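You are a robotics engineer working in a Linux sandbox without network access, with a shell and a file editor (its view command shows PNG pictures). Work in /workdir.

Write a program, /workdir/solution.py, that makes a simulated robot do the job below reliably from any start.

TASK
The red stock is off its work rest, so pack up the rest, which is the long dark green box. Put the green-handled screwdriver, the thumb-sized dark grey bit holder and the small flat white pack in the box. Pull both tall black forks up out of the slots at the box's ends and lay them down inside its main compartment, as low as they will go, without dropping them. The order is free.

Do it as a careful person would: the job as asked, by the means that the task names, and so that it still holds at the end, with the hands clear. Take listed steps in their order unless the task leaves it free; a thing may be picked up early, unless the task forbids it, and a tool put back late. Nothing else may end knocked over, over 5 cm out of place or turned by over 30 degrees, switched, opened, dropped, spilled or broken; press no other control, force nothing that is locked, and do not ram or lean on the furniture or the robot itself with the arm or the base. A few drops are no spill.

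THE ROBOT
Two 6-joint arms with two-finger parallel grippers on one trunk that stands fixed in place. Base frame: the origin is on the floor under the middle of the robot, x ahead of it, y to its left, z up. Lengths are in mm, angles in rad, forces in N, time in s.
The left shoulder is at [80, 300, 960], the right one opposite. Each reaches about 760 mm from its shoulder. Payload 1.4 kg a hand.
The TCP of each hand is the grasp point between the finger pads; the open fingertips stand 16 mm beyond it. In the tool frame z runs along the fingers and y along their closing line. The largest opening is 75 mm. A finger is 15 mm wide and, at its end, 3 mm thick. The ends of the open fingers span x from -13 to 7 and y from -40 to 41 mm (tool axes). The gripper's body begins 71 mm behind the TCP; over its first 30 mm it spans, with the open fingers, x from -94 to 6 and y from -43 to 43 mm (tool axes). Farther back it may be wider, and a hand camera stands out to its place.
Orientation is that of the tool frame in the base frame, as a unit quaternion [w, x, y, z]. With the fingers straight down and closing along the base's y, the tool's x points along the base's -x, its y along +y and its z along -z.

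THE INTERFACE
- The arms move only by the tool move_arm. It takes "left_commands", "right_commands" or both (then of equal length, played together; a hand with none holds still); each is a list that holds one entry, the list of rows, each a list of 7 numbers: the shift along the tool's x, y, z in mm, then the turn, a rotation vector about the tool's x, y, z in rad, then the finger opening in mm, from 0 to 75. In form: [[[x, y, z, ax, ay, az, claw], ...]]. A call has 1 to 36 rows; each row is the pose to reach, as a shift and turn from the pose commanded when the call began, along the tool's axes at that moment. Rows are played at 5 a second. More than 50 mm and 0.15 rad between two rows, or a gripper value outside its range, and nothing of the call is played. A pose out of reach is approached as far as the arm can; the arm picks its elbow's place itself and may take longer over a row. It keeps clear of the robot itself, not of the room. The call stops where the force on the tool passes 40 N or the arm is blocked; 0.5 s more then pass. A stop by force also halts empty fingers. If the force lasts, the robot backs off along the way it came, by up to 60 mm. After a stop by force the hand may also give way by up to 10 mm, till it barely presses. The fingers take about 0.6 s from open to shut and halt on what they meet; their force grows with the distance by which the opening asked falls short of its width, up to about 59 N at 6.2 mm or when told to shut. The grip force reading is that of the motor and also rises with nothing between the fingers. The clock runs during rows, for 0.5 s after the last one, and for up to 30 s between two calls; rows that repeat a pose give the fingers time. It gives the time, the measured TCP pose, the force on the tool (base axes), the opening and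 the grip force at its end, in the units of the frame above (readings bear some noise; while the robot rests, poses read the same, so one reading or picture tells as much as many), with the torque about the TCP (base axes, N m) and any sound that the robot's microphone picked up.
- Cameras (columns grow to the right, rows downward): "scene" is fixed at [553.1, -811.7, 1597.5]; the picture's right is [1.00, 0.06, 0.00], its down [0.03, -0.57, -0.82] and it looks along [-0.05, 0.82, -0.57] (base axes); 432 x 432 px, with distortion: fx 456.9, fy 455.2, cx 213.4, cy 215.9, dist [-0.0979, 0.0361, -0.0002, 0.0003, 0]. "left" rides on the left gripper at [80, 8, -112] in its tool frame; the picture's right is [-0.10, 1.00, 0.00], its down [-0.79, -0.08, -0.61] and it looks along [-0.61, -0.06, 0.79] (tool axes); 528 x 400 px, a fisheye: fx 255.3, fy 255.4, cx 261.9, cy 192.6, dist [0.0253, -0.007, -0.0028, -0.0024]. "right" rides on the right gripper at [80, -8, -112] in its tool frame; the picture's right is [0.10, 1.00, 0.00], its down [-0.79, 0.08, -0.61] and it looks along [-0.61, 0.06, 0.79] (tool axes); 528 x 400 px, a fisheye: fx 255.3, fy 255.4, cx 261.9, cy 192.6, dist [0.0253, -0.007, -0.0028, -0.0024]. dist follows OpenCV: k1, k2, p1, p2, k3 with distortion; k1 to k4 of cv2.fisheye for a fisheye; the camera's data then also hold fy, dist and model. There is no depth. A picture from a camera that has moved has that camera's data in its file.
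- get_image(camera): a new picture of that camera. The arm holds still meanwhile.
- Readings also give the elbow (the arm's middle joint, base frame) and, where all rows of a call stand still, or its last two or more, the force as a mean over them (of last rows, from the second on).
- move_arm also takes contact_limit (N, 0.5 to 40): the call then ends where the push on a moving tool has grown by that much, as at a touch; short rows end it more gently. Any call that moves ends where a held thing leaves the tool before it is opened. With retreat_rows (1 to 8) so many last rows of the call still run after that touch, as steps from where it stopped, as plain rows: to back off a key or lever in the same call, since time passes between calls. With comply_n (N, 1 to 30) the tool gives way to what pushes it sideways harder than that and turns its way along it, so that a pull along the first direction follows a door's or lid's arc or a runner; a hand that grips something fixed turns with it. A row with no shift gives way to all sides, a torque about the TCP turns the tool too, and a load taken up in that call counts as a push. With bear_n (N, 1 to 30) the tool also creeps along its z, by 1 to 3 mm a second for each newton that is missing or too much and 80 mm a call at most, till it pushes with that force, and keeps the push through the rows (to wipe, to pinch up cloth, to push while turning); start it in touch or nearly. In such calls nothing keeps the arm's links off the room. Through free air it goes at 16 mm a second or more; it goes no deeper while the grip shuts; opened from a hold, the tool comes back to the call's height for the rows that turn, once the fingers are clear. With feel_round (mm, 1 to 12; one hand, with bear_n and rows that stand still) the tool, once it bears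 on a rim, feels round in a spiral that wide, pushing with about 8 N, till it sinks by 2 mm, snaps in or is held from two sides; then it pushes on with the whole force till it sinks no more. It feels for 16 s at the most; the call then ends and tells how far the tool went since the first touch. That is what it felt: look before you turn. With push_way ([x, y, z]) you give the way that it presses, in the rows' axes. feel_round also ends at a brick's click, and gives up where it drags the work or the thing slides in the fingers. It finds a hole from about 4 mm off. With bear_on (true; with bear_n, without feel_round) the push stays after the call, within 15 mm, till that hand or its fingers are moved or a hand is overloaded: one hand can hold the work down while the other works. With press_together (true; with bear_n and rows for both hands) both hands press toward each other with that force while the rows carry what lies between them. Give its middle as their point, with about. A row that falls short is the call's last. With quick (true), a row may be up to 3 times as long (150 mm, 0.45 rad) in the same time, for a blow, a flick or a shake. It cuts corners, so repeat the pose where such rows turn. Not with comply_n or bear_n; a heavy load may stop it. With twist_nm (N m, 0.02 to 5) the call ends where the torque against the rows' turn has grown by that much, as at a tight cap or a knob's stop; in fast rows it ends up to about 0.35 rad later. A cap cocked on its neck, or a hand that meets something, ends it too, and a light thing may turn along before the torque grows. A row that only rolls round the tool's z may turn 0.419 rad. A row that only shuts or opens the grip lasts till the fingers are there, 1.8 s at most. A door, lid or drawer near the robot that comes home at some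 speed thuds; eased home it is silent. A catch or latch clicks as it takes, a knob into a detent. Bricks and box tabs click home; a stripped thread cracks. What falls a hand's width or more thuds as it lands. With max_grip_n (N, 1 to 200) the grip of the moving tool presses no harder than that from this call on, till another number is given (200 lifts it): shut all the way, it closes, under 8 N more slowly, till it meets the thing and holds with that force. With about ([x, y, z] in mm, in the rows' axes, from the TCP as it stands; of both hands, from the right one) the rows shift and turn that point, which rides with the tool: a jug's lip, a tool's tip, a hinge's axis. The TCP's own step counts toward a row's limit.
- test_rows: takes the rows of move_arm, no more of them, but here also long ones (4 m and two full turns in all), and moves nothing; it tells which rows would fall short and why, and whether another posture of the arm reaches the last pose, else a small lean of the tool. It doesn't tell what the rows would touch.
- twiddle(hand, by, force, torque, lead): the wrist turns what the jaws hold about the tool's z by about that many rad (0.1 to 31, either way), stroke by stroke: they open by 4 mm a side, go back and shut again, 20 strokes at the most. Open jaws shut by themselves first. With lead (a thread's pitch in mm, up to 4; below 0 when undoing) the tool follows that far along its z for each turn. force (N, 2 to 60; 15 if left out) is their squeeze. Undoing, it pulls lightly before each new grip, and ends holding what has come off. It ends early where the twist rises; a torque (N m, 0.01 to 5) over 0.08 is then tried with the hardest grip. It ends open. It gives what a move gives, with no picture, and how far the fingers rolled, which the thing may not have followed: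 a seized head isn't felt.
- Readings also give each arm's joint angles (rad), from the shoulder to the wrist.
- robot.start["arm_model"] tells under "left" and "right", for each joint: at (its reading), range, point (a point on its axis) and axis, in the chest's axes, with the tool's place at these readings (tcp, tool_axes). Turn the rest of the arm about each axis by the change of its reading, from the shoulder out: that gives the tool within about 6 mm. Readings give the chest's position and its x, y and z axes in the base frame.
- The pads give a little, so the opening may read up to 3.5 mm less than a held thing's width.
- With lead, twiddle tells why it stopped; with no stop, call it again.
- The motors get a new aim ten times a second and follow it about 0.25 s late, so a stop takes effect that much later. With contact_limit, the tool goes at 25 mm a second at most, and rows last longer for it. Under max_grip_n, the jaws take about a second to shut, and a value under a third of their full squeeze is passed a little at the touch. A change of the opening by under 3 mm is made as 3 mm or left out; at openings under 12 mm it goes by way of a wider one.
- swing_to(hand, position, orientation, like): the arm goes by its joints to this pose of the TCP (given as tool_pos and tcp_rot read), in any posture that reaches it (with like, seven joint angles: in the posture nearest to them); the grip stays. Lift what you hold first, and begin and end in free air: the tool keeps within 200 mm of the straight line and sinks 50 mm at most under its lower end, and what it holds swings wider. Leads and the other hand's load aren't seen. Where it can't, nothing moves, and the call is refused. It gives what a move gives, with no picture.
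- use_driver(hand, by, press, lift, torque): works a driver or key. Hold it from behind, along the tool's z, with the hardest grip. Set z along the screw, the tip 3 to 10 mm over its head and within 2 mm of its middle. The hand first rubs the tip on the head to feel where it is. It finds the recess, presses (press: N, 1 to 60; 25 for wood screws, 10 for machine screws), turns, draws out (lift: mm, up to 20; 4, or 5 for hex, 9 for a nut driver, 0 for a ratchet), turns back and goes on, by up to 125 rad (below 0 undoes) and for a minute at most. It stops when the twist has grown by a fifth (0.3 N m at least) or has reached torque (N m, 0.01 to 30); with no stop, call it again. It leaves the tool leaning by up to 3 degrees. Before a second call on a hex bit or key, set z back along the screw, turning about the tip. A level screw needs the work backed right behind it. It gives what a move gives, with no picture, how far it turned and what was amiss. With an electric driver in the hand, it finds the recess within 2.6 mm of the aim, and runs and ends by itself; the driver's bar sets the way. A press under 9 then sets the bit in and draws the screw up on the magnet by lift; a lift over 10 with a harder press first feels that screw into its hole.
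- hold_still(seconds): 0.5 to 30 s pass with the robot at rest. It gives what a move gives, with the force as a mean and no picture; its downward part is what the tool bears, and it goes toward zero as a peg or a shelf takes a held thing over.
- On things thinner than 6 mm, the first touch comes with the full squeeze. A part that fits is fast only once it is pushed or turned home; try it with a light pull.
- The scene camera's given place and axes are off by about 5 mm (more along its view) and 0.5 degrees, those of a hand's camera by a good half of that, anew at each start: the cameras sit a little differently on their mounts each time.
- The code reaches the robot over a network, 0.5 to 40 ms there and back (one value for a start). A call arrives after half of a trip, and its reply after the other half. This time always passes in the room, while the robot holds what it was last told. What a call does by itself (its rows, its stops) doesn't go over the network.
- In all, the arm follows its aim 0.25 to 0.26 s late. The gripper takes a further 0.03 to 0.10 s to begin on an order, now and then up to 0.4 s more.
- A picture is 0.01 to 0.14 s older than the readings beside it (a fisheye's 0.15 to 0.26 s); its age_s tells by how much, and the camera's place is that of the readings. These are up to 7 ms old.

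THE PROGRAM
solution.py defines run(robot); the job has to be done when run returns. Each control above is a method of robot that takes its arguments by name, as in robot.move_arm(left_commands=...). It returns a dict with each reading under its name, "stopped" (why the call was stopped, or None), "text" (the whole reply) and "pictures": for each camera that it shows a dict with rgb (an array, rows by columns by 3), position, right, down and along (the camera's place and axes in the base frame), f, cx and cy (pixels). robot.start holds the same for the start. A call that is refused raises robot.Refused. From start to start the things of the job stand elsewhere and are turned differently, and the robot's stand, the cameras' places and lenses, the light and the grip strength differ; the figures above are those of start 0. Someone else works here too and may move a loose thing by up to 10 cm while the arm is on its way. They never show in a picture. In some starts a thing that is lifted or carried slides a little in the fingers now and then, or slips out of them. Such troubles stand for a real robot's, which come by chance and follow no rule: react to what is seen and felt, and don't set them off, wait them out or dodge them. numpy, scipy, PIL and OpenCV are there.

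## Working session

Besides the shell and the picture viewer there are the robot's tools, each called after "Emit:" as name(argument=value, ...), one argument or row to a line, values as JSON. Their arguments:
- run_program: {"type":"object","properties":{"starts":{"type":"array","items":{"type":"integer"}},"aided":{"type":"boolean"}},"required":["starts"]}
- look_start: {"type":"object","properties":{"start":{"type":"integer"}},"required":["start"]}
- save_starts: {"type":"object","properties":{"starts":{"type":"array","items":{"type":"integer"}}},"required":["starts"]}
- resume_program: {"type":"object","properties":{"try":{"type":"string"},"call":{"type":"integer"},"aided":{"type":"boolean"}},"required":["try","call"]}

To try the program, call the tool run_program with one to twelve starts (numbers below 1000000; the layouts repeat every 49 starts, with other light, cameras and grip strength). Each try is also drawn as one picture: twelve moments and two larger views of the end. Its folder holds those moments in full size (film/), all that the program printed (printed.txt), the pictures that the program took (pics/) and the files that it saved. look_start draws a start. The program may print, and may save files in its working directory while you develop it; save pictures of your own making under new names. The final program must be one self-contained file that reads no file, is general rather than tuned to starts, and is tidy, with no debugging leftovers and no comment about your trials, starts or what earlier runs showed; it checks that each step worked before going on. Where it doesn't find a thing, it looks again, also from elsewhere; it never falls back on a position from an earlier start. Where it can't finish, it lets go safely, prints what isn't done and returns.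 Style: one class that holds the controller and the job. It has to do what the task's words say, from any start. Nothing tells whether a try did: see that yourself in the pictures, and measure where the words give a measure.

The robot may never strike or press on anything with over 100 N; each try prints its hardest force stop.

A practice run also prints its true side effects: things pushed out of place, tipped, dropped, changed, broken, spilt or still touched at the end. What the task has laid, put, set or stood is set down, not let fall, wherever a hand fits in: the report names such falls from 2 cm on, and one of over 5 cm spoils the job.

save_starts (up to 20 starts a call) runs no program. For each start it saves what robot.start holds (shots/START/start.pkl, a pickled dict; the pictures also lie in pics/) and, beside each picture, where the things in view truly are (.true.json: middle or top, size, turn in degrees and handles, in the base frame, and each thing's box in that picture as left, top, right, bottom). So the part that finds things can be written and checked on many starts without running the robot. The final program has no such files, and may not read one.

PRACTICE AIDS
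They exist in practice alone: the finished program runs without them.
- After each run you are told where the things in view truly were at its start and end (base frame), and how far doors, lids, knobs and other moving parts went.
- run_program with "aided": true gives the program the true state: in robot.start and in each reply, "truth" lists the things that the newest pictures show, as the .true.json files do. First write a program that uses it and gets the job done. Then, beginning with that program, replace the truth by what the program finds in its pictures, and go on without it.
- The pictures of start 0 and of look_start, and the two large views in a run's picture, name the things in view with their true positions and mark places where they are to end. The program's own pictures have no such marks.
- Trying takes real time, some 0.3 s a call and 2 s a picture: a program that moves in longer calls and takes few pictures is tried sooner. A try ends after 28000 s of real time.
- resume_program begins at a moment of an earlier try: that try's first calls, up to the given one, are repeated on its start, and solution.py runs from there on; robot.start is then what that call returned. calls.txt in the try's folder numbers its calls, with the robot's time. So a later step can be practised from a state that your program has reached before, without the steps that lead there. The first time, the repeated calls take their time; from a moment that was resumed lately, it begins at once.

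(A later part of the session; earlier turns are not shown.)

```bash
cd /workdir; cat src/forks.py src/items.py src/job.py src/run.py
```

```text
    # The forks

    def resting_places(self, name, way):
        """The lowest poses in the box's empty half, from the near wall to the far one, in which a fork lies with its
        prongs toward `way` times y, even if it lands a little off; and a cost for the height of each."""
        shape = SHAPES[name]
        points = np.r_[shape['outer'], shape['inner']] - [0, 0, FORK_MIDDLE]
        roll, pitch = np.mgrid[-8:17:4, -18:18.1:1.5].reshape(2, -1) * DEG
        tilts = turn('x', pitch) @ turn('y', roll) @ turn('x', -way * np.pi / 2)
        ground = height_map({thing: pose for thing, pose in self.packed.items() if thing != 'screwdriver'})
        swollen, walls = ndimage.maximum_filter(ground, 5), distance_field(BOX_HEIGHTS)
        found = {}
        for yaw in np.arange(-12, 13, 4) * DEG:
            turned = turn('z', yaw) @ tilts
            offsets = apply(turned, points)
            i, j = cells(offsets)
            for x, y in itertools.product(range(-20, 41, 10), range(-130, -59, 5)):
                at = i + int(x / CELL), j + int(y / CELL)
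                heights = (swollen[at] - offsets[..., 2]).max(1)
                leaning = [(heights + off * turned[:, 2, 0]).argmin() for off in (-8, 8)]
                cost = (2 * heights + offsets[..., 2].max(1))[leaning].max() / 2 + 10 * abs(yaw)
                if cost < found.get(x, (200,))[0]:
                    heights = (ground[at] - offsets[..., 2]).max(1)
                    best = heights.argmin()
                    pose = shift(x, y, heights[best]) @ turned[best] @ shift(z=-FORK_MIDDLE)
                    swept = apply(shift(z=8) @ tilted(pose, way, np.arange(0, 50, 15) * DEG), shape['outer'])
                    cost += 4 * max(8 - field_distance(walls, swept[swept[..., 2] > 28]).min(), 0)
                    if cost < found.get(x, (200,))[0]:
                        found[x] = cost, pose
        return [np.array([found[x][k] for x in sorted(found)]) for k in (1, 0)]

    def grasp_fitness(self, hand, name, grasps):
        """Whether the pads lie well on a fork, the palm clears it, and it can be pulled like that if this hand is to."""
        shape = SHAPES[name]
        pads = apply(grasps, [[-3, 0, 10], [-3, 0, -5]])[:, :, None, ::2]
        inset, inner = (np.linalg.norm(pads - shape[part][:, ::2], axis=-1).min(-1) for part in ('outer', 'inner'))
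        value = 2 * np.minimum((inset * np.sign(9 - inner)).min(1) - 12, 0)
        value += 4 * np.minimum(-70 - apply(grasps, PALM)[..., 0].max(1), 0)
        if name in self.standing and hand == PULLS[name]:
            taking = self.box @ self.standing[name] @ grasps
            stages = np.array([taking @ shift(z=-40), taking, shift(z=PULL) @ taking])
            value += fitness(*self.room(hand, stages, 60.0, skip=[name])).min(0)
        return value

    def plan_release(self, hand, name, places, grasp=None):
        """Chooses one of the places, the grasp unless it is given, and the way to lay a fork down.

        No hand fits over a flat fork that far out. So its far edge is set down first; then the jaws open and
        the near edge rides down the lower finger, which goes as deep as the wall allows."""
        rests, costs = places
        way, half = np.sign(rests[0, 1, 2]), np.array(FORKS[name], float)
        flank = half[:half[:, 1].argmax() + 1]

        def poses(X):
            which, up, out, dip, first, last = X[:, :6].T
            rest = self.box @ rests[which.astype(int)]
            held = edge_grasp(up, out, dip) if grasp is None else grasp + 0 * rest
            touch = tilted(rest, way, first) @ held
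            crossing = held[:, 2, 3] - (held[:, 0, 3] + 54) * held[:, 2, 2] / held[:, 0, 2]
            edge = shift(-np.interp(crossing, flank[:, 1], flank[:, 0]), way * FORK_THICK / 2, crossing)
            free = from_twist(np.c_[0 * X[:, :3], X[:, 6:]]) @ touch
            free[:, :3, 3] = (tilted(rest, way, last) @ edge)[:, :3, 3]
            return held, touch, free @ shift(3, -way * 37.5, -16)

        def score(X):
            held, touch, free = poses(X)
            stages = np.array([shift(z=20) @ touch, touch, between(touch, free, 3)[1], free, free @ shift(z=-15)])
            openings = np.array([25, 25, 50, 75, 75])[:, None]
            value = fitness(*self.room(hand, stages, openings, skip=[name])).min(0)
            value += self.grasp_fitness(hand, name, held) if grasp is None else 0
            return (value - costs[X[:, 0].astype(int)] - X[:, 5] / DEG - X[:, 4] / DEG / 10
                    - 3 * np.linalg.norm(X[:, 6:], axis=1))

        low = [0, 40, 22, -30 * DEG, 15 * DEG, 4 * DEG] + [-0.4] * 3
        high = [len(rests) - 0.01, 160, 42, 45 * DEG, 65 * DEG, 50 * DEG] + [0.4] * 3
        X, value = search(score, low, high, 240, 36)
        held, touch, free = (T[0] for T in poses(X[None]))
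        self.note('release', name, hand, way, value, X * np.r_[1, 1, 1, [1 / DEG] * 6], apply(rests[int(X[0])], [[0, 0, 100]]))
        return {'hand': hand, 'rest': rests[int(X[0])], 'grasp': held, 'touch': touch, 'free': free, 'value': value,
                'excess': -value - costs.min()}

    def pull(self, hand, name, grasp):
        """Takes a fork by its near edge and draws it straight up out of its slot."""
        def locate(views):
            views.append(self.look('scene'))
            self.check_box(views)
            box, share = self.fit(views, self.box, self.rest_edges(), (3, 3, 2, 0, 0, 0.005))
            self.note('slot', share, to_twist(inv(self.box) @ box))
            return box @ self.standing[name]

        self.take(hand, name, self.box @ self.standing[name], grasp, 60.0, locate)
        start = self.pose(hand)
        for _ in range(20):
            risen = self.pose(hand)[2, 3] - start[2, 3]
            if risen > PULL - 6:
                del self.standing[name]
                return
            self.follow(hand, [shift(z=min(risen + 14, PULL)) @ start])
        raise Trouble('it does not come out of its slot')

    def locate_held(self, hand, views):
        """Measures how a fork sits in the fingers, and tells how far that is from what was thought."""
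        name, grasp = self.held[hand]
        edges = moved(inv(grasp), SHAPES[name]['edges'])
        pose, share = self.fit(views, self.pose(hand), edges, (4, 1, 4, 0.01, 0.1, 0.01))
        self.note('held', share, to_twist(inv(self.pose(hand)) @ pose) * np.r_[1, 1, 1, [1 / DEG] * 3])
        self.held[hand] = name, grasp @ inv(pose) @ self.pose(hand)
        return self.miss(hand, pose)

    def hand_over(self, giver, grasp):
        """Passes a fork to the other hand, which takes it by its other edge."""
        taker, (name, given) = OTHER[giver], self.held[giver]
        flip = turn('z', np.pi)

        def poses(X):
            return (self.box @ shift(*X[:, :3].T) @ turn('z', X[:, 3] - SIDE[giver] * np.pi / 2) @ turn('y', X[:, 4])
                    @ turn('x', X[:, 5]) @ shift(z=-FORK_MIDDLE))

        def score(X):
            value, arms = -np.linalg.norm(X[:, :3] - [-40, 0, 150], axis=1) / 20, []
            for hand, T, load in ((giver, poses(X) @ given, self.load(giver)), (taker, poses(X) @ flip @ grasp, None)):
                clear, slack = self.room(hand, np.array([T, T @ shift(z=-60)]), 75.0, load)
                value += fitness(clear - 25, slack - 8).min(0)
                arms.append(self.balls(hand, ik(SIDE[hand], T)))
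            apart = np.linalg.norm(arms[0][:, :, None] - arms[1][:, None], axis=-1) - BALLS[:, 4] - BALLS[:, 4:]
            return value + np.minimum(apart.min((1, 2)) - 40, 0)

        X, value = search(score, (-260, -250, 130, -1, -1, -2), (40, 250, 350, 1, 1, 2), 240, 30)
        self.note('hand over', value, X * np.r_[1, 1, 1, [1 / DEG] * 3])
        meeting = poses(X[None])[0] @ given
        self.go(giver, meeting)
        self.settle(giver, meeting, 4)
        pose = self.pose(giver) @ inv(given) @ flip
        self.blocks[name] = bounds(name, pose)

        def locate(views):
            seen, share = self.fit(views, pose, SHAPES[name]['edges'], (4, 4, 4, 0.02, 0.02, 0.02))
            self.note('offered', share, to_twist(inv(pose) @ seen) * np.r_[1, 1, 1, [1 / DEG] * 3])
            return seen

        self.take(taker, name, pose, grasp, 75.0, locate)
        del self.held[giver]
        for hand in (taker, giver):
            self.play(hand, self.pose(hand)[None])
        self.grip(giver, 75)
        self.follow(giver, self.pose(giver) @ shift(z=[-20, -40, -60, -80]), give_up=40)
        self.blocks[name] = bounds(name, self.pose(taker) @ inv(grasp))
        self.park(giver)
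        del self.blocks[name]

    def pack_fork(self, name):
        ways = [self.resting_places(name, way) for way in (1, -1)]
        ways = [places for places in ways if len(places[1]) and places[1].min() < min(p[1].min(initial=200) for p in ways) + 20]

        def best(hand, grasp=None):
            return max((self.plan_release(hand, name, places, grasp) for places in ways), key=lambda plan: plan['value'])

        if name in self.standing:
            hand = PULLS[name]
            self.park(OTHER[hand])
            plan = best(hand)
            grasp = plan['grasp']
            if plan['excess'] > 45:
                X, _ = search(lambda X: self.grasp_fitness(hand, name, edge_grasp(*X.T)) - abs(X[:, 0] - FORK_MIDDLE) / 20,
                              (60, 30, 0), (160, 42, 0.6))
                grasp = edge_grasp(*X)
            self.pull(hand, name, grasp)
        hand = self.holder(name)
        self.locate_held(hand, [self.look(hand), self.look('scene')])
        plan = best(hand, self.held[hand][1])
        if plan['excess'] > 55:
            self.hand_over(hand, best(OTHER[hand])['grasp'])
            hand = OTHER[hand]
            self.locate_held(hand, [self.look(hand), self.look('scene')])
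            plan = best(hand, self.held[hand][1])
        self.lower(hand, plan['touch'], 22)
        self.where('fork')
        del self.held[hand]
        self.follow(hand, between(self.pose(hand), plan['free'], 7)[1:], 75, give_up=25)
        self.settle(hand, plan['free'], 4)
        self.follow(hand, plan['free'] @ shift(z=[-8, -16]))
        self.packed[name] = plan['rest']
        self.map_box()
        self.withdraw(hand)
        self.look(hand)
        self.vantage(hand, (-150, -110 + SIDE[hand] * 60, 280), (20, -110, 50))
        self.park(hand)
        self.peek(None, 'fork', 'range box', 'degreaser can', 'oil spray', 'driver')

    # The small things

    def plan_item(self, hand, name, room, place=None):
        """Chooses a place on the box's floor where the hand gets low enough, unless a place is given, and the grasp,
        unless the thing is held already."""
        pose, points, swollen = self.lying[name], SHAPES[name]['outer'], ndimage.maximum_filter(self.ground, 5)
        attitude = shift(*-pose[:3, 3]) @ pose
        lowest = FLOOR - apply(attitude, points)[:, 2].min()
        upright, grasp = abs(pose[2, 2]) > 0.7, self.held.get(hand, (name, None))[1]
        level = np.arctan2(*pose[1::-1, 0 if upright else 2])
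        stride = np.pi / 2 if name == 'pack' else 1e-3 if upright else np.pi

        def poses(X):
            heading, pitch, lean, along, depth, x, y, yaw, tilt_x, tilt_y, fall = X.T
            yaw = yaw * np.sign(heading)
            heading = level + stride * np.floor(heading / stride)
            tool = turn('z', heading) @ turn('x', lean * (stride == np.pi)) @ turn('y', -pitch) @ DOWN
            held = shift(z=along) @ inv(attitude) @ tool @ shift(3, 0, -depth)
            held = held if grasp is None else grasp + 0 * held
            rest = turn('x', tilt_x) @ turn('y', tilt_y) @ turn('z', yaw - heading) @ attitude
            rest[:, :3, 3] = np.c_[x, y, FLOOR + fall - apply(rest, points)[..., 2].min(1)]
            return held, rest if place is None else place + 0 * rest, np.ptp(held[:, :3, 1] @ points.T, axis=1)

        def score(X):
            held, rest, width = poses(X)
            value = fitness(*self.room(hand, self.box @ rest @ held, width + 14, skip=['strip', name]))
            if grasp is None:
                value += fitness(*self.room(hand, pose @ held, width + 26, skip=['strip', name]))
                value -= 0.1 * abs(X[:, 3]) + 0.5 * X[:, 4]
            spots = apply(rest, points)
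            under = swollen[cells(spots)]
            value -= 2 * np.maximum(under - spots[..., 2], 0).max(1) + 40 * (under > 30).mean(1)
            tipped = abs(np.arcsin(0.999 * rest[:, 2, 2]) - np.arcsin(0.999 * attitude[2, 2]))
            return value - (rest[:, 2, 3] - lowest) - 20 * tipped

        low, high = np.array([(-2 * np.pi, 2 * np.pi), (-1.1, 1.1), (-0.5, 0.5), ITEMS[name], (0, 7), *room, (-0.3, 2.6),
                              (-0.8, 0.8), (-0.8, 0.8), (1, 28)]).T
        X, value = search(score, low, high, 320, 50)
        held, rest, width = (each[0] for each in poses(X[None]))
        self.note('item', name, hand, value, X * [57.3, 57.3, 57.3, 1, 1, 1, 1, 57.3, 57.3, 57.3, 1])
        return {'hand': hand, 'rest': rest, 'grasp': held, 'width': width, 'value': value}

    def choose_item_plan(self, name):
        """The first good plan over the rooms and hands, or else the best one."""
        pose, holder, plans = self.lying[name], self.holder(name), []
        for room in STANDING_ROOM if abs(pose[2, 2]) > 0.7 else LYING_ROOM:
            between_y = pose[1, 3] + 2 * (self.box[1, 3] + np.mean(room[1]))
            for hand in [holder] if holder else sorted(SIDE, key=lambda hand: -SIDE[hand] * between_y):
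                plans.append(self.plan_item(hand, name, room))
                if plans[-1]['value'] > -19:
                    return plans[-1]
            if max(plan['value'] for plan in plans) > -30:
                break
        return max(plans, key=lambda plan: plan['value'])

    def plan_relay(self, name):
        """Plans to move a thing along the bench, without turning it, to a free spot that both arms reach."""
        pose = self.lying[name]
        x = self.site[0, 3] - 215
        places = [shift(x - pose[0, 3], y - pose[1, 3], 1) @ pose for y in (-40, 0, -80, 40, -120, 80)]
        others = [block for thing, block in self.blocks.items() if thing in ITEMS and thing != name]
        place = max(places, key=lambda T: min([70] + [block_distance(*block, T[:3, 3]) for block in others]))
        return self.plan_item('left' if pose[1, 3] > 0 else 'right', name, LYING_ROOM[0], inv(self.box) @ place)

    def move_item(self, name, plan):
        hand = plan['hand']
        if plan['value'] < -75:
            raise Trouble('no hand can carry it there')
        if not self.holder(name):
            self.park(OTHER[hand])
            self.take(hand, name, self.lying[name], plan['grasp'], plan['width'] + 26,
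                      lambda views: self.refind_item(name, views))
            del self.blocks[name]
            self.withdraw(hand)
        self.lower(hand, self.box @ plan['rest'] @ plan['grasp'], 14)
        del self.held[hand]
        self.follow(hand, self.pose(hand)[None], self.width(hand) + 4)
        self.grip(hand, plan['width'] + 14)
        self.follow(hand, self.pose(hand) @ shift(z=[-12]))

    def pack_item(self, name):
        if name not in self.lying:
            self.find_items(name)
        plan = self.choose_item_plan(name)
        if plan['value'] < -35 and not self.holder(name) and abs(self.lying[name][1, 3]) > 125:
            relay = self.plan_relay(name)
            self.move_item(name, relay)
            self.blocks[name] = bounds(name, self.box @ relay['rest'])
            self.withdraw(relay['hand'])
            self.find_items(name)
            plan = self.choose_item_plan(name)
        self.move_item(name, plan)
        self.packed[name] = plan['rest']
        self.map_box()
        self.withdraw(plan['hand'])
        self.peek(plan['hand'], 'driver', 'patch pack', 'holder', 'range box')

    # The job

    def survey(self):
        """Finds the box, calibrates the arms and finds what is kept in the box."""
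        self.find_box()
        self.blocks = {'strip': (self.box @ shift(-220), np.array([85, 400, 55])),
                       'left end': (self.box @ shift(0, 700), np.array([300, 350, 100])),
                       'right end': (self.box @ shift(0, -750), np.array([300, 350, 100]))}
        for hand in SIDE:
            self.grip(hand, 75)
            self.play(hand, [shift(-15, 0, max(BENCH + 110 - self.pose(hand)[2, 3], 0)) @ self.pose(hand)])
        self.park('right')
        views = self.calibrate()
        self.site = self.box
        self.find_cans([view for view, eye in zip(views, inv(self.box) @ self.eyes(views)) if eye[0, 3] > -340])

    def recover(self):
        """Gets both hands into free air after a step has failed, and forgets where loose things were seen."""
        for hand in SIDE:
            if self.room(hand, self.pose(hand), self.width(hand), self.load(hand))[0] < 15:
                self.withdraw(hand, 2)
        self.lying = {name: pose for name, pose in self.lying.items() if self.holder(name)}

    def attempt(self, what, step, tries):
        for k in range(tries):
            try:
                if k:
                    self.recover()
                step()
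                return True
            except (Trouble, self.robot.Refused) as trouble:
                print(f'{what}: {trouble}')
        return False

    def run(self):
        if self.attempt('survey', self.survey, 3):
            for name in [*ITEMS, *FORKS]:
                pack = self.pack_item if name in ITEMS else self.pack_fork
                self.attempt(name, lambda: name in self.packed or pack(name), 5)
            for hand in SIDE:
                self.attempt(f'{hand} arm', lambda: self.park(hand), 2)
        left_out = [name for name in [*ITEMS, *FORKS] if name not in self.packed]
        print('Not packed: ' + ', '.join(left_out) if left_out else 'All is packed.')


def run(robot):
    Packer(robot).run()
```

```bash
cd /workdir; cat src/see.py; cat dev/debug.py dev/exp6.py
```

```text
    # Seeing

    def look(self, camera):
        """A new picture with all that is needed to measure in it."""
        if camera in SIDE:
            self.call('hold_still', seconds=0.7)
        view = dict(self.call('get_image', camera=camera)['pictures'][camera], camera=camera, q=np.zeros(6))
        view['mount'] = shift(*view['position'])
        view['mount'][:3, :3] = Rotation.from_matrix(np.c_[view['right'], view['down'], view['along']]).as_matrix()
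        if camera in SIDE:
            view['q'] = self.reading(camera)
            view['mount'] = inv(fk(SIDE[camera], view['q'])) @ view['mount']
        view['grey'] = 255 * (view['rgb'].mean(2).astype(np.float32) / 255) ** 0.65
        smooth = cv2.GaussianBlur(view['grey'], (0, 0), 0.7)
        view['slope'] = np.dstack([cv2.Sobel(smooth, -1, 1, 0), cv2.Sobel(smooth, -1, 0, 1)]) / 8
        view['mask'] = self.unhidden(view)
        return view

    def eyes(self, views, error=None, play=0.0):
        """The true poses of the cameras that took the pictures."""
        errors = np.array([(error or self.error)[view['camera']] for view in views])
        side, q = np.array([SIDE.get(view['camera'], 0) for view in views]), np.array([view['q'] for view in views])
        tools = np.where(side[:, None, None], fk(side, q + sag(q) + errors[:, :6] + play), np.eye(4))
        return tools @ np.array([view['mount'] for view in views]) @ from_twist(errors[:, 6:])

    def unhidden(self, view):
        """The part of a picture that lies within the lens's circle and shows no part of the robot."""
        mask = np.zeros(view['grey'].shape, np.uint8)
        cv2.circle(mask, (int(view['cx']), int(view['cy'])), 288, 1, -1)
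        to_eye = inv(self.eyes([view])[0])
        for hand in SIDE:
            for part in hand_parts(self.width(hand)):
                hide(view, mask, apply(to_eye @ self.pose(hand), part))
            for middle, radius in zip(apply(to_eye, self.balls(hand, self.joints(hand))), BALLS[:, 4]):
                if middle[2] > 2 * radius:
                    size = 1.2 * view['f'] * radius / np.linalg.norm(middle)
                    cv2.circle(mask, project(view, middle).astype(int).tolist(), int(size), 0, -1)
        return cv2.erode(mask, np.ones((11, 11)), borderValue=0)

    def fit(self, views, pose, edges, freedom, reaches=(6, 3, 2), matches=None, slop=1):
        """A thing's pose refined on its edges, and the share of them that show.

        With rays matched between the pictures, the errors of arms and cameras are fitted as well."""
        known = np.concatenate(list(self.error.values()))
        spread = np.r_[np.array(freedom) + 1e-6, np.tile(slop * PLAY, len(views)), np.concatenate(list(CAMERAS.values()))]
        spread = spread[:None if matches else -len(known)]

        def unpack(x):
            error = dict(zip(CAMERAS, (x[-len(known):] if matches else known).reshape(-1, 12)))
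            return pose @ from_twist(x[:6]), self.eyes(views, error, x[6:6 + 6 * len(views)].reshape(-1, 6)), error

        def residuals(x):
            T, eyes, _ = unpack(x)
            misses = [0.5 * edge_miss((inv(eyes) @ T)[owners], *found)] if len(owners) else []
            return 255 * np.concatenate(misses + ([ray_miss(eyes[matches[0]], matches[1])] if matches else [[]]))

        x, owners, expected = np.zeros(len(spread)), [], 1
        if matches:
            x = least_squares(residuals, x, spread, (16, 8, 4, 2, 1))
        for reach in reaches:
            T, eyes, _ = unpack(x)
            seen = [find_edges(view, inv(eye) @ T, edges, reach) for view, eye in zip(views, eyes)]
            owners = np.repeat(np.arange(len(views)), [len(rays) for _, rays, _ in seen])
            found = [np.concatenate([each[k] for each in seen]) for k in (0, 1)]
            expected = sum(each[2] for each in seen)
            if len(owners) < 10:
                return pose, 0.0
            x = least_squares(residuals, x, spread, (reach / 3, reach / 4))
        T, _, self.error = unpack(x)
        return T, (abs(residuals(x)[:len(owners)]) < 0.6).sum() / expected

    def hunt(self, views, seeds, edges, reach, spans=(1.5, 4), size=240):
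        """The pose whose outline stands out best, within `reach` (x, y and turn) of one of the seeds."""
        seeds, to_eyes = np.reshape(seeds, (-1, 4, 4)), inv(self.eyes(views))

        def poses(X):
            return seeds[X[..., 0].astype(int)] @ shift(X[..., 1], X[..., 2]) @ turn('z', X[..., 3])

        def score(X):
            return sum(contrast(view, T @ poses(X), edges, spans) for view, T in zip(views, to_eyes))

        return poses(search(score, [0, *np.negative(reach)], [len(seeds) - 0.01, *reach], size)[0])

    def locate(self, views, seeds, edges, reach, size, leading=None):
        """Hunts for a thing on a level top in the leading pictures, and fits it to all, either way round."""
        pose = self.hunt(views[:leading], seeds, edges[::2], reach, size=size)
        reach = 0.2 * np.ptp(edges[:, 0, 0]), 6, 0.2
        ends = [self.hunt(views[:leading], pose @ turn('z', yaw), edges, reach, size=80) for yaw in (0, np.pi)]
        fits = [self.fit(views, T, edges, (3, 3, 1, 0, 0, 0.1), (8, 4, 2), slop=4) for T in ends]
        return max(fits, key=lambda fit: fit[1])

    def clearest(self, views, spot):
        """The pictures, beginning with the one that shows most round a spot and from closest by."""
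        def merit(view):
            ring = apply(inv(self.eyes([view])[0]) @ spot, lathe([(20, 20), (20, 50)])).reshape(-1, 3)
            return sample(view['mask'], project(view, ring)).mean() ** 3 / np.linalg.norm(ring[0])

        return sorted(views, key=merit, reverse=True)

    def rest_edges(self):
        forks = np.concatenate([BOX_EDGES[:0]] + [moved(T, SHAPES[name]['edges']) for name, T in self.standing.items()])
        return np.r_[BOX_EDGES, forks[forks[:, 0, 2] > RIM + 5]]

    def find_box(self):
        """Finds the box roughly, anywhere on the bench ahead, from the scene camera."""
        views, edges = [self.look('scene')], self.rest_edges()
        self.box = self.hunt(views, shift(620, range(-300, 301, 100), BENCH), edges[::4], (200, 70, 0.4), (3, 8), 1000)
        self.box = self.hunt(views, self.box, edges[::2], (60, 60, 0.2), size=600)
        self.box, share = self.fit(views, self.box, edges, (10, 10, 0, 0, 0, 0.03), (4, 2))
        self.note('box', share, to_twist(self.box))
        if share < 0.2:
            raise Trouble('the box is not to be seen')

    def check_box(self, views):
        """Makes sure that the box is where it was; if it is not, finds it again."""
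        edges = self.rest_edges()
        box, share = self.fit(views, self.box, edges, (5, 5, 0, 0, 0, 0.01))
        self.note('check box', share, to_twist(inv(self.box) @ box))
        if share < 0.3:
            other = self.hunt(views, self.box, edges[::3], (120, 120, 0.5), (2, 6), 600)
            other, better = self.fit(views, other, edges, (5, 5, 0, 0, 0, 0.02))
            box = other if better > share + 0.1 else box
        if np.linalg.norm(apply(box - self.box, [[0, -250, 0], [0, 250, 0]]), axis=1).max() > 6:
            self.box = box
            raise Trouble('the box has moved')

    def vantage(self, hand, eye, target, room=35.0):
        """Brings a hand's camera close to `eye`, with `target` in the clear; both are in the box frame."""
        def score(q):
            T = fk(SIDE[hand], q)
            camera = inv(self.box) @ T @ shift(80, 0, -112)
            aim = unit(apply(inv(camera), [target])[:, 0]) @ unit(np.array([-0.25, 0, 1]))
            clear, slack = self.room(hand, T, 75.0)
            return (-np.linalg.norm(camera[:, :3, 3] - eye, axis=1) - 900 * (1 - aim)
                    + 10 * np.minimum(clear - room, 0) + 30 * np.minimum(slack - 6, 0))

        q, _ = search(score, *(np.array([[-50, -30, 35, -80, 15, -112], [70, 80, 150, 80, 165, 112]]) * DEG))
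        self.go(hand, fk(SIDE[hand], q), room)
        return self.look(hand)

    def calibrate(self):
        """Shows each hand's camera the room in unlike postures and fits the errors of arms and cameras."""
        views, points, pairs, rays = [], [], [], []

        def add(view):
            views.append(view)
            points.append(features(view))
            for i, other in enumerate(points[:-1]):
                rays.extend(match(other, points[-1]))
                pairs.extend([(i, len(points) - 1)] * (len(rays) - len(pairs)))

        def fit(views, reaches):
            return self.fit(views, self.box, self.rest_edges(), (20, 20, 2, 0, 0, 0.05), reaches,
                            (np.array(pairs), np.array(rays)))

        for hand, side in SIDE.items():
            for posture in POSTURES:
                self.go(hand, fk(side, posture), 45)
                add(self.look(hand))
            fit(views, ())
            self.box = self.hunt(views, self.box, self.rest_edges()[::3], (50, 50, 0.05))
            for y in (20, 130):
                add(self.vantage(hand, (-180, side * y, 290), (0, side * (100 - 2 * y), 20), 45))
            self.park(hand)
        self.box, share = fit(views, (8, 5, 3, 2))
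        self.note('cal', share, to_twist(self.box), {k: np.r_[e[:6] / DEG, e[6:9]] for k, e in self.error.items()})
        if share < 0.25:
            raise Trouble('the hands do not see the box well')
        scene, edges = self.look('scene'), self.rest_edges()
        seen = self.hunt([scene], self.box, edges[::2], (50, 50, 0.06))
        seen, _ = self.fit([scene], seen, edges, (10, 10, 6, 0.01, 0.01, 0.03), (4, 3, 2))
        self.error['scene'][6:] = to_twist(inv(scene['mount']) @ self.box @ inv(seen) @ self.eyes([scene])[0])
        return views

    def find_cans(self, views):
        """Finds the cans in the box, the clearer one first, and hides it from the search for the other."""
        views = [dict(view, mask=view['mask'].copy()) for view in views]
        missing = set(CANS)
        while missing:
            found = {}
            for name in missing:
                lying, edges = SHAPES[name]['lies'][0]
                pose, share = self.locate(views, self.box @ shift(0, range(-160, 161, 80), FLOOR), edges, (80, 55, np.pi), 600)
                found[name] = share, pose @ lying
            name = max(found, key=lambda name: found[name][0])
            share, pose = found[name]
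            if share < 0.15:
                break
            missing.remove(name)
            self.packed[name] = inv(self.box) @ pose
            for view, eye in zip(views, self.eyes(views)):
                hide(view, view['mask'], apply(inv(eye) @ pose, 1.15 * SHAPES[name]['outer']))
        self.note('cans', {k: (T[:3, 3], np.arctan2(T[1, 2], T[0, 2]) / DEG) for k, T in self.packed.items()})
        self.map_box()

    def spots(self, views, dark, height):
        """Places on the strip, best first, where the pictures agree on something small, dark or pale, at a height."""
        points, total, count = apply(inv(self.box) @ self.site, np.insert(STRIP, 2, height, -1)), 0, 0.5
        for view, eye in zip(views, inv(self.box) @ self.eyes(views)):
            size = int(45 * view['f'] / eye[2, 3])
            blobs = cv2.morphologyEx(cv2.GaussianBlur(view['grey'], (0, 0), 0.8),
                                     cv2.MORPH_BLACKHAT if dark else cv2.MORPH_TOPHAT, np.ones((size, size)))
            local = apply(inv(eye), points)
            pixels = project(view, local)
            seen = sample(view['mask'], pixels) * (local[..., 2] > 0)
            for level, margin in ((height, -12), (RIM, 4)):
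                x, y, _ = np.moveaxis(points + (eye[:3, 3] - points) * (level - height) / (eye[2, 3] - height), -1, 0)
                seen *= rounded(x, y, 134, 293, 50) > margin
            total, count = total + seen * np.tanh(sample(blobs, pixels) / (100 if dark else 40)), count + seen
        score = ndimage.gaussian_filter(total / count, 1.5)
        peaks = (score == ndimage.maximum_filter(score, 13)) & (score > 0.15)
        peaks[:, [0, -1]] = False
        return self.site @ shift(*STRIP[peaks][np.argsort(-score[peaks])].T)

    def find_item(self, name, views):
        """A small thing's pose on the strip, however it lies, or None."""
        found = [(0.4, None)]
        others = [block for thing, block in self.blocks.items() if thing in ITEMS]
        for k, (attitude, edges) in enumerate(SHAPES[name]['lies']):
            spots = self.spots(views, name != 'pack', attitude[2, 3] * (2 if name == 'pack' else 1))
            reach = 0.5 * np.ptp(edges[:, 0, 0]) + 4
            for spot in [T for T in spots if all(block_distance(*block, T[:3, 3]) > 8 for block in others)][:4]:
                pose, share = self.locate(self.clearest(views, spot), spot @ turn('z', np.arange(8) * np.pi / 4), edges,
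                                          (reach, 16, 0.45), 320, 1)
                self.note('candidate', name, round(share, 2), (inv(self.box) @ spot)[:2, 3], to_twist(inv(self.box) @ pose) * [1, 1, 1, 57.3, 57.3, 57.3], attitude[:3, 2])
                found.append((share - 0.1 * (k > 0), pose @ attitude))
        return max(found, key=lambda each: each[0])[1]

    def find_items(self, wanted):
        """Looks along the strip, from other places each time, for the small things not yet packed."""
        self.sweeps += 1
        views = []
        for y in np.arange(-290, 200, 140) + (0, 50, -50, 25)[self.sweeps % 4]:
            eye, target = apply(inv(self.box) @ self.site, [(-280, y, 270), (-220, y, 0)])
            hand = 'left' if self.site[1, 3] + y > 0 else 'right'
            self.park(OTHER[hand])
            views.append(self.vantage(hand, eye, target))
        self.park(hand)
        views.append(self.look('scene'))
        for name in ITEMS:
            self.lying.pop(name, None)
            self.blocks.pop(name, None)
        for name in ITEMS:
            pose = None if name in self.packed else self.find_item(name, views)
            if pose is not None:
                self.lying[name], self.blocks[name] = pose, bounds(name, pose)
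        if wanted not in self.lying:
            raise Trouble('it is not to be seen on the bench')

    def refind_item(self, name, views):
        """Where a small thing shows from close by; it may seem a little off in any direction."""
        attitude, edges = max(SHAPES[name]['lies'], key=lambda lie: lie[0][2, :3] @ self.lying[name][2, :3])
        before = self.lying[name] @ inv(attitude)
        spin = 0.1 * (name == 'pack' or attitude[2, 2] < 0.5)
        pose = self.hunt(views, before, edges, (8, 8, spin), size=64)
        pose, share = self.fit(views, pose, edges, (3, 3, 1, 0, 0, spin), (4, 2))
        self.note('refind', name, share, to_twist(inv(before) @ pose) * [1, 1, 1, 57.3, 57.3, 57.3])
        if share < 0.25:
            raise Trouble('it is no longer where it was')
        sight = unit(pose[:3, 3] - self.eyes(views)[0, :3, 3])
        return shift(*sight * (sight @ (before - pose)[:3, 3])) @ pose @ attitude


import builtins, copy, pickle, time, traceback
LOG = open('debug.txt', 'w') if __name__ != 'mock' else None


def dprint(*a):
    builtins.print(*a, file=LOG, flush=True)


def print(*a):
    builtins.print(*a)
    if LOG: dprint('!!', *a)


np.set_printoptions(precision=1, suppress=True, linewidth=200)


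class Debug(Packer):
    def __init__(self, robot):
        self.log = [('start', {}, robot.start, None)]
        self.clock = time.time()
        self.notes = {}
        super().__init__(robot)

    def call(self, name, **arguments):
        reply = super().call(name, **arguments)
        self.log.append((name, arguments, reply, dict(last={a: b for a, b in self.state.items() if a not in ('pictures', 'truth')},
                        error={h: e.copy() for h, e in self.error.items()}, box=self.box.copy(), blocks=dict(self.blocks), own=self.own())))
        head = '%3d %4.0fs' % (len(self.log) - 1, time.time() - self.clock)
        if name == 'move_arm':
            h = 'left' if 'left_commands' in arguments else 'right'
            odd = [l for l in reply['text'].split('\n') if not l.startswith(('time', 'left_', 'right_', 'chest', 'left joints', 'right joints'))]
            dprint(head, h[0], 'n', len(arguments[h + '_commands'][0]), 'at', (inv(self.box) @ self.pose(h))[:3, 3], 'q', np.round(self.joints(h) / DEG), 'F', reply[h + '_wrist_force'],
                  'w', reply[h + '_grip_width'], reply[h + '_grip_force'], reply['stopped'] or '', odd or '')
        else:
            dprint(head, name, arguments)
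        return reply

    def own(self):
        return copy.deepcopy({k: v for k, v in self.__dict__.items() if k not in ('robot', 'state', 'log', 'clock', 'notes', 'field', 'ground')})

    def restore(self, folder, call):
        import glob
        x = pickle.load(open(glob.glob(f'/workdir/runs/{folder}/log.pkl')[0], 'rb'))
        self.log = x[:call + 1]
        x = x[min(call + 1, len(x) - 1)][3]
        self.__dict__.update(x.get('own') or {k: x[k] for k in ('error', 'box', 'blocks')})
        self.map_box()

    def peek(self, hand, *names):
        if hand: self.look(hand)
        self.look('scene')
        self.where(*names)

    def where(self, *names):
        truth = next((r['truth'] for _, _, r, _ in self.log[::-1] if r.get('truth')), None)
        if not truth: return
        box = np.array(self.truth('range box')['centre']) * [1, 1, 0] + [0, 0, 900]
        for t in truth:
            if any(n in t['name'] for n in names):
                dprint('   = %-20s' % t['name'], np.array(t['centre']) - (box if 'box' not in t['name'] else 0), {k: t[k] for k in ('yaw', 'tilt', 'foot_top_z', 'now') if k in t})

    def note(self, name, *values):
        self.notes.setdefault(name, []).append((len(self.log) - 1,) + values)
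        if name != 'candidate' or values[1] > 0.35: dprint('   #', name, *values)

    def truth(self, name):
        for _, _, reply, _ in self.log[::-1]:
            for t in reply.get('truth') or []:
                if name in t['name']:
                    return t

    def dump(self):
        pickle.dump(self.log, open('log.pkl', 'wb'))
        pickle.dump(self.notes, open('notes.pkl', 'wb'))


RESUME = None


def run(robot):
    p = Debug(robot)
    try:
        if robot.start['time'] > 1:
            p.restore(*RESUME)
            p.survey = lambda: None
        p.run()
    except Exception:
        print(traceback.format_exc()[-700:])
    builtins.print('tops', [p.truth(n)['foot_top_z'] for n in ('wide rest', 'narrow rest')], '%.0f s real' % (time.time() - p.clock))
    p.dump()
```

```bash
cd /workdir; cat src/edges.py; cat dev/mockrun.py; ls runs | tail -15
```

```text
def loft(rings, step, dark=True):
    """Samples of the edges of a solid through counter-clockwise rings, given from its bottom to its top.

    Each holds a point, the edge's direction and the normals of its two faces (turned inward on a pale thing)."""
    around, up = np.roll(rings, -1, 1) - rings, np.diff(rings, axis=0)
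    sides = unit(np.cross(around[:-1], up)) * (1 if dark else -1)
    top = 0 * sides[:1] + [0, 0, 1 if dark else -1]
    faces = np.concatenate([-top, sides, top])
    edges = np.concatenate([np.stack([rings, around, faces[:-1], faces[1:]], 2),
                            np.stack([rings[:-1], up, sides, np.roll(sides, 1, 1)], 2)]).reshape(-1, 4, 3)
    counts = (np.linalg.norm(edges[:, 1], axis=1) / step + 0.7).astype(int)
    return np.array([(start + span * (k + 0.5) / count, unit(span), a, b)
                     for (start, span, a, b), count in zip(edges, counts) for k in range(count)])


def prism(outline, low, high, step=8.0, dark=True):
    return loft(np.array([[(x, y, z) for x, y in outline] for z in (low, high)], float), step, dark)


def lathe(profile, sides=12):
    """The rings of a round thing, from its radius at some heights."""
    a = np.linspace(0, 2 * np.pi, sides, endpoint=False)
    return np.array([np.c_[r * np.cos(a), r * np.sin(a), z + 0 * a] for z, r in profile])


def moved(T, edges):
    return edges @ T[:3, :3].T + np.outer([1, 0, 0, 0], T[:3, 3])


def oblong(half_x, half_y, radius, steps=5):
    a = np.linspace(0, np.pi / 2, steps)
    quarter = np.c_[half_x - radius + radius * np.cos(a), half_y - radius + radius * np.sin(a)]
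    return np.r_[quarter, quarter[::-1] * [-1, 1], -quarter, quarter[::-1] * [1, -1]]


def round_shape(profile, dark, shown=None):
    """`lies` holds the attitudes in which a thing can rest on a top, each with the edges that show then."""
    edges = loft(lathe(profile[:shown]), 4 if dark else 6, dark)
    lying = shift(z=max(r for _, r in profile)) @ turn('y', np.pi / 2)
    return {'edges': edges, 'lies': [(lying, moved(lying, edges))],
            'outer': lathe(along(profile, 14, False), 8).reshape(-1, 3),
            'dense': lathe(along(profile, 1.5, False), 90).reshape(-1, 3)}


def holder_shape():
    """The bit holder can also stand, and then shows its dark socket."""
    shape, upright, top = round_shape(BIT_HOLDER, True, 4), shift(z=-BIT_HOLDER[0][0]), BIT_HOLDER[-1][0]
    socket = loft(lathe([(top - 0.1, 3.0), (top, 3.0)]), 4)
    shape['lies'].insert(0, (upright, moved(upright, np.r_[shape['edges'], socket])))
    return shape


def flat_shape(outline, thickness, dark):
    """A plate that stands in the x-z plane."""
    grid = np.mgrid[-60:60:1.5, 0:240:1.5].reshape(2, -1).T
    inside = grid[[cv2.pointPolygonTest(np.float32(outline), point.tolist(), False) >= 0 for point in grid]]

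    def faces(points):
        return np.concatenate([np.insert(points, 1, side * thickness / 2, 1) for side in (-1, 1)])

    return {'edges': moved(turn('x', np.pi / 2), prism(outline, -thickness / 2, thickness / 2, 8, dark)),
            'outer': faces(along(outline, 12)), 'dense': faces(inside), 'inner': faces(inside[(inside % 12 == 0).all(1)])}


def pack_shape():
    """The sides of the pack are as pale as the bench, so only its upper face counts as an outline."""
    grid = np.mgrid[-1:1:25j, -1:1:11j, -1:1:35j].reshape(3, -1).T * PACK
    coarse = np.mgrid[-1:1:4j, -1:1:2j, -1:1:5j].reshape(3, -1).T * PACK
    lies = []
    for attitude in (np.eye(4), turn('x', np.pi / 2), turn('y', np.pi / 2)):
        x, y, z = abs(attitude[:3, :3] @ PACK)
        lies.append((shift(z=z) @ attitude, prism([(x, y), (-x, y), (-x, -y), (x, -y)], 2 * z - 0.1, 2 * z, 4, False)))
    return {'outer': coarse, 'dense': grid, 'lies': lies}


def box_edges():
    """The rim, but for the handles, and the three sides of the label that the rim leaves in sight."""
    rim = prism(oblong(134.3, 293, 52.6), 105.8, 111, 12)
    label = prism([(-33, -136.6), (29, -136.6), (29, 95), (-33, 95)], 0, 0.1, 6, dark=False)
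    label = label[(label[:, 0, 0] < 25) & (label[:, 0, 2] > 0.09)]
    return np.r_[rim[abs(rim[:, 0, 0]) > 65], moved(shift(-122.5, 0, 55) @ turn('y', -1.816), label)]


BOX_EDGES = box_edges()
SHAPES = {name: flat_shape(half + [(-x, z) for x, z in half[-2::-1]], FORK_THICK, True) for name, half in FORKS.items()}
SHAPES.update({name: round_shape(profile, False) for name, profile in CANS.items()})
SHAPES.update({'screwdriver': round_shape(SCREWDRIVER, True, 7), 'bit holder': holder_shape(), 'pack': pack_shape()})


def bounds(name, pose):
    """The block that encloses a thing: its middle's pose and its half sizes."""
    low, high = SHAPES[name]['outer'].min(0), SHAPES[name]['outer'].max(0)
    return pose @ shift(*(low + high) / 2), (high - low) / 2


def sample(image, pixels):
    """Values at pixels of any shape, 0 outside the picture."""
    flat = np.resize(pixels.astype(np.float32), (pixels[..., 0].size // 1000 + 1, 1000, 2))
    values = cv2.remap(image, flat, None, cv2.INTER_LINEAR).reshape((-1,) + image.shape[2:])
    return values[:pixels[..., 0].size].reshape(pixels.shape[:-1] + image.shape[2:])


def hide(view, mask, points):
    """Clears the part of a mask that a convex thing covers."""
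    if points[:, 2].min() > 0:
        cv2.fillConvexPoly(mask, cv2.convexHull(project(view, points).astype(np.int32)), 0)


def silhouette(view, T, edges):
    """Pixels of the edges, their outward directions and which of them outline the thing, at poses in the camera's frame."""
    point, way, a, b = (edges[:, k] @ np.swapaxes(T[..., :3, :3], -1, -2) for k in range(4))
    point = point + T[..., None, :3, 3]
    out = unit(np.cross(point, way))
    out *= np.sign((out * (a + b)).sum(-1, keepdims=True))
    pixels = project(view, point)
    seen = ((a * point).sum(-1) * (b * point).sum(-1) < 0) & (point[..., 2] > 20) & (sample(view['mask'], pixels) > 0)
    return pixels, unit(project(view, point + out) - pixels), seen


def contrast(view, T, edges, spans):
    """How much brighter it is some pixels outside the edges than inside, summed, for each pose."""
    pixels, out, seen = silhouette(view, T, edges)
    steps = [sample(view['grey'], pixels + span * out) - sample(view['grey'], pixels - span * out) for span in spans]
    return (np.tanh(np.array(steps) / 60) * seen).sum((0, -1))


def find_edges(view, T, edges, reach):
    """The edges that show within `reach` pixels of where they are expected, their rays, and how many should show."""
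    pixels, out, seen = silhouette(view, T, edges)
    pixels, out, edges = pixels[seen], out[seen], edges[seen]
    steps = np.arange(-reach, reach + 0.1, 0.5)
    rise = (sample(view['slope'], pixels[:, None] + steps[:, None] * out[:, None]) * out[:, None]).sum(-1)
    best = (rise * (1 - 0.5 * (steps / reach) ** 2)).argmax(1).clip(1, len(steps) - 2)
    a, b, c = np.take_along_axis(rise, best[:, None] + [-1, 0, 1], 1).T
    found = (b > 4) & (b >= a) & (b >= c)
    offset = steps[best] + 0.25 * (a - c) / np.minimum(a - 2 * b + c, -1e-6)
    return edges[found], unproject(view, (pixels + offset[:, None] * out)[found]), len(edges)


def edge_miss(T, edges, rays):
    """Angles by which rays miss their edges, each at its own pose in the camera's frame."""
    point, way = ((T[..., :3, :3] @ edges[:, k, :, None])[..., 0] for k in range(2))
    return (unit(np.cross(point + T[..., :3, 3], way)) * rays).sum(-1)


def least_squares(residuals, x, spread, scales):
    """Robust Gauss-Newton steps; `spread` is how far each parameter is likely to be from zero."""
    for scale in scales:
        r = residuals(x)
        J = np.stack([(residuals(x + step / 1000) - r) * 1000 for step in np.diag(spread)], 1)
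        weighted = J.T / (scale ** 2 + r ** 2)
        x = x - spread * np.linalg.solve(weighted @ J + np.eye(len(x)), weighted @ r + x / spread)
    return x


def features(view):
    """Descriptors and rays of the picture's distinct points."""
    grey, mask = (cv2.resize(view[name].astype(np.uint8), None, fx=2, fy=2, interpolation=cv2.INTER_CUBIC)
                  for name in ('grey', 'mask'))
    points, descriptors = cv2.SIFT_create(2000, contrastThreshold=0.015).detectAndCompute(grey, mask)
    pixels = np.array([point.pt for point in points]) / 2 - 0.375
    return np.sqrt(descriptors / descriptors.sum(1, keepdims=True)), unproject(view, pixels)


def match(a, b):
    """Pairs of rays that see the same points in two pictures."""
    likeness = a[0] @ b[0].T
    i, j = np.arange(len(likeness)), likeness.argmax(1)
    best, mutual = likeness[i, j], likeness.argmax(0)[j] == i
    likeness[i, j] = 0
    clear = mutual & (1 - best < 0.64 * (1 - likeness.max(1)))
    rays = np.stack([a[1][clear], b[1][j[clear]]], 1)
    if len(rays) > 15:
        _, agree = cv2.findEssentialMat(*(rays[:, k, :2] / rays[:, k, 2:] for k in (0, 1)),
                                        np.eye(3), cv2.RANSAC, 0.99, 0.005, 200)
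        if agree is not None and agree.sum() > 15:
            return np.random.default_rng(0).permutation(rays[agree[:, 0] > 0])[:50]
    return rays[:0]


def ray_miss(eyes, rays):
    """Angles by which pairs of rays miss each other."""
    rays = (eyes[..., :3, :3] @ rays[..., None])[..., 0]
    normals = np.cross((eyes[:, 0, :3, 3] - eyes[:, 1, :3, 3])[:, None], rays)
    return (normals[:, 0] * rays[:, 1]).sum(-1) / np.sqrt((normals ** 2).sum((1, 2)) + 1)
import sys,os; sys.path.insert(0,'/workdir/dev')
from mock import *
from t26 import lying,truepose
g={'__name__':'mock'}; exec(compile(open('/workdir/solution.py').read(),'/workdir/solution.py','exec'),g)
V=os.environ.get('V')
class M(g['Debug']):
    def find_box(p): p.box=shift(*p.truth('range box')['centre'][:2],900)
    def calibrate(p):
        for h in SIDE: p.park(h)
        return [dict(camera='left',q=PARKED,mount=np.eye(4))]
    def find_cans(p,v): p.packed={'degreaser':lying(24.8,1.6,26,26),'oil can':lying(0,112.5,-93,30.5)}; p.map_box()
    def look(p,c): return None
    def where(p,*a): pass
    def check_box(p,v): pass
    def plan_relay(p,name):
        r=super().plan_relay(name); p.moved={name:p.box@r['rest']}; return r
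    moved={}
    def find_item(p,name,views):
        if name in p.moved: return p.moved[name]
        T=truepose(name,{t['name']:t for t in p.robot.start['truth']})
        return p.box@shift(-232,172,12.5)@turn('z',167.5*DEG)@turn('y',np.pi/2) if name=='screwdriver' else T
    def refind_item(p,name,views): return p.lying[name]
    def fit(p,views,pose,*a,**k): return pose,1.
    def hunt(p,views,pose,*a,**k): return pose
    def grip(p,hand,opening,**k):
        w=super().grip(hand,opening,**k)
        if opening==0: w=p.state[hand+'_grip_width']=p.expect
        return w
    def take(p,hand,name,pose,grasp,*a):
        p.expect=np.ptp(SHAPES[name]['outer']@grasp[:3,1])-1; return super().take(hand,name,pose,grasp,*a)
    def call(p,name,**k):
        r=g['Packer'].call(p,name,**k); return r
    def follow(p,hand,path,*a,**k):
        c,s=p.room(hand,np.array(path),p.width(hand),p.load(hand),['strip'])
        if V: print('   follow',hand,np.round(c).astype(int),'slack %.0f'%s.min(),'%.0fs'%(time.time()-p.clock))
        return super().follow(hand,path,*a,**k)
    def pack_fork(p,name):
        if not os.environ.get('NF'): super().pack_fork(name)
    def dump(p): print('%.0fs'%(time.time()-p.clock))
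import time
g['Debug']=M
for n in sys.argv[1:]: print('START',n); g['run'](Mock(int(n)))
016_start5
016_start8
016_start9
017_start101
017_start102
017_start103
017_start104
017_start105
017_start106
017_start107
017_start108
017_start109
017_start110
017_start111
017_start113
```

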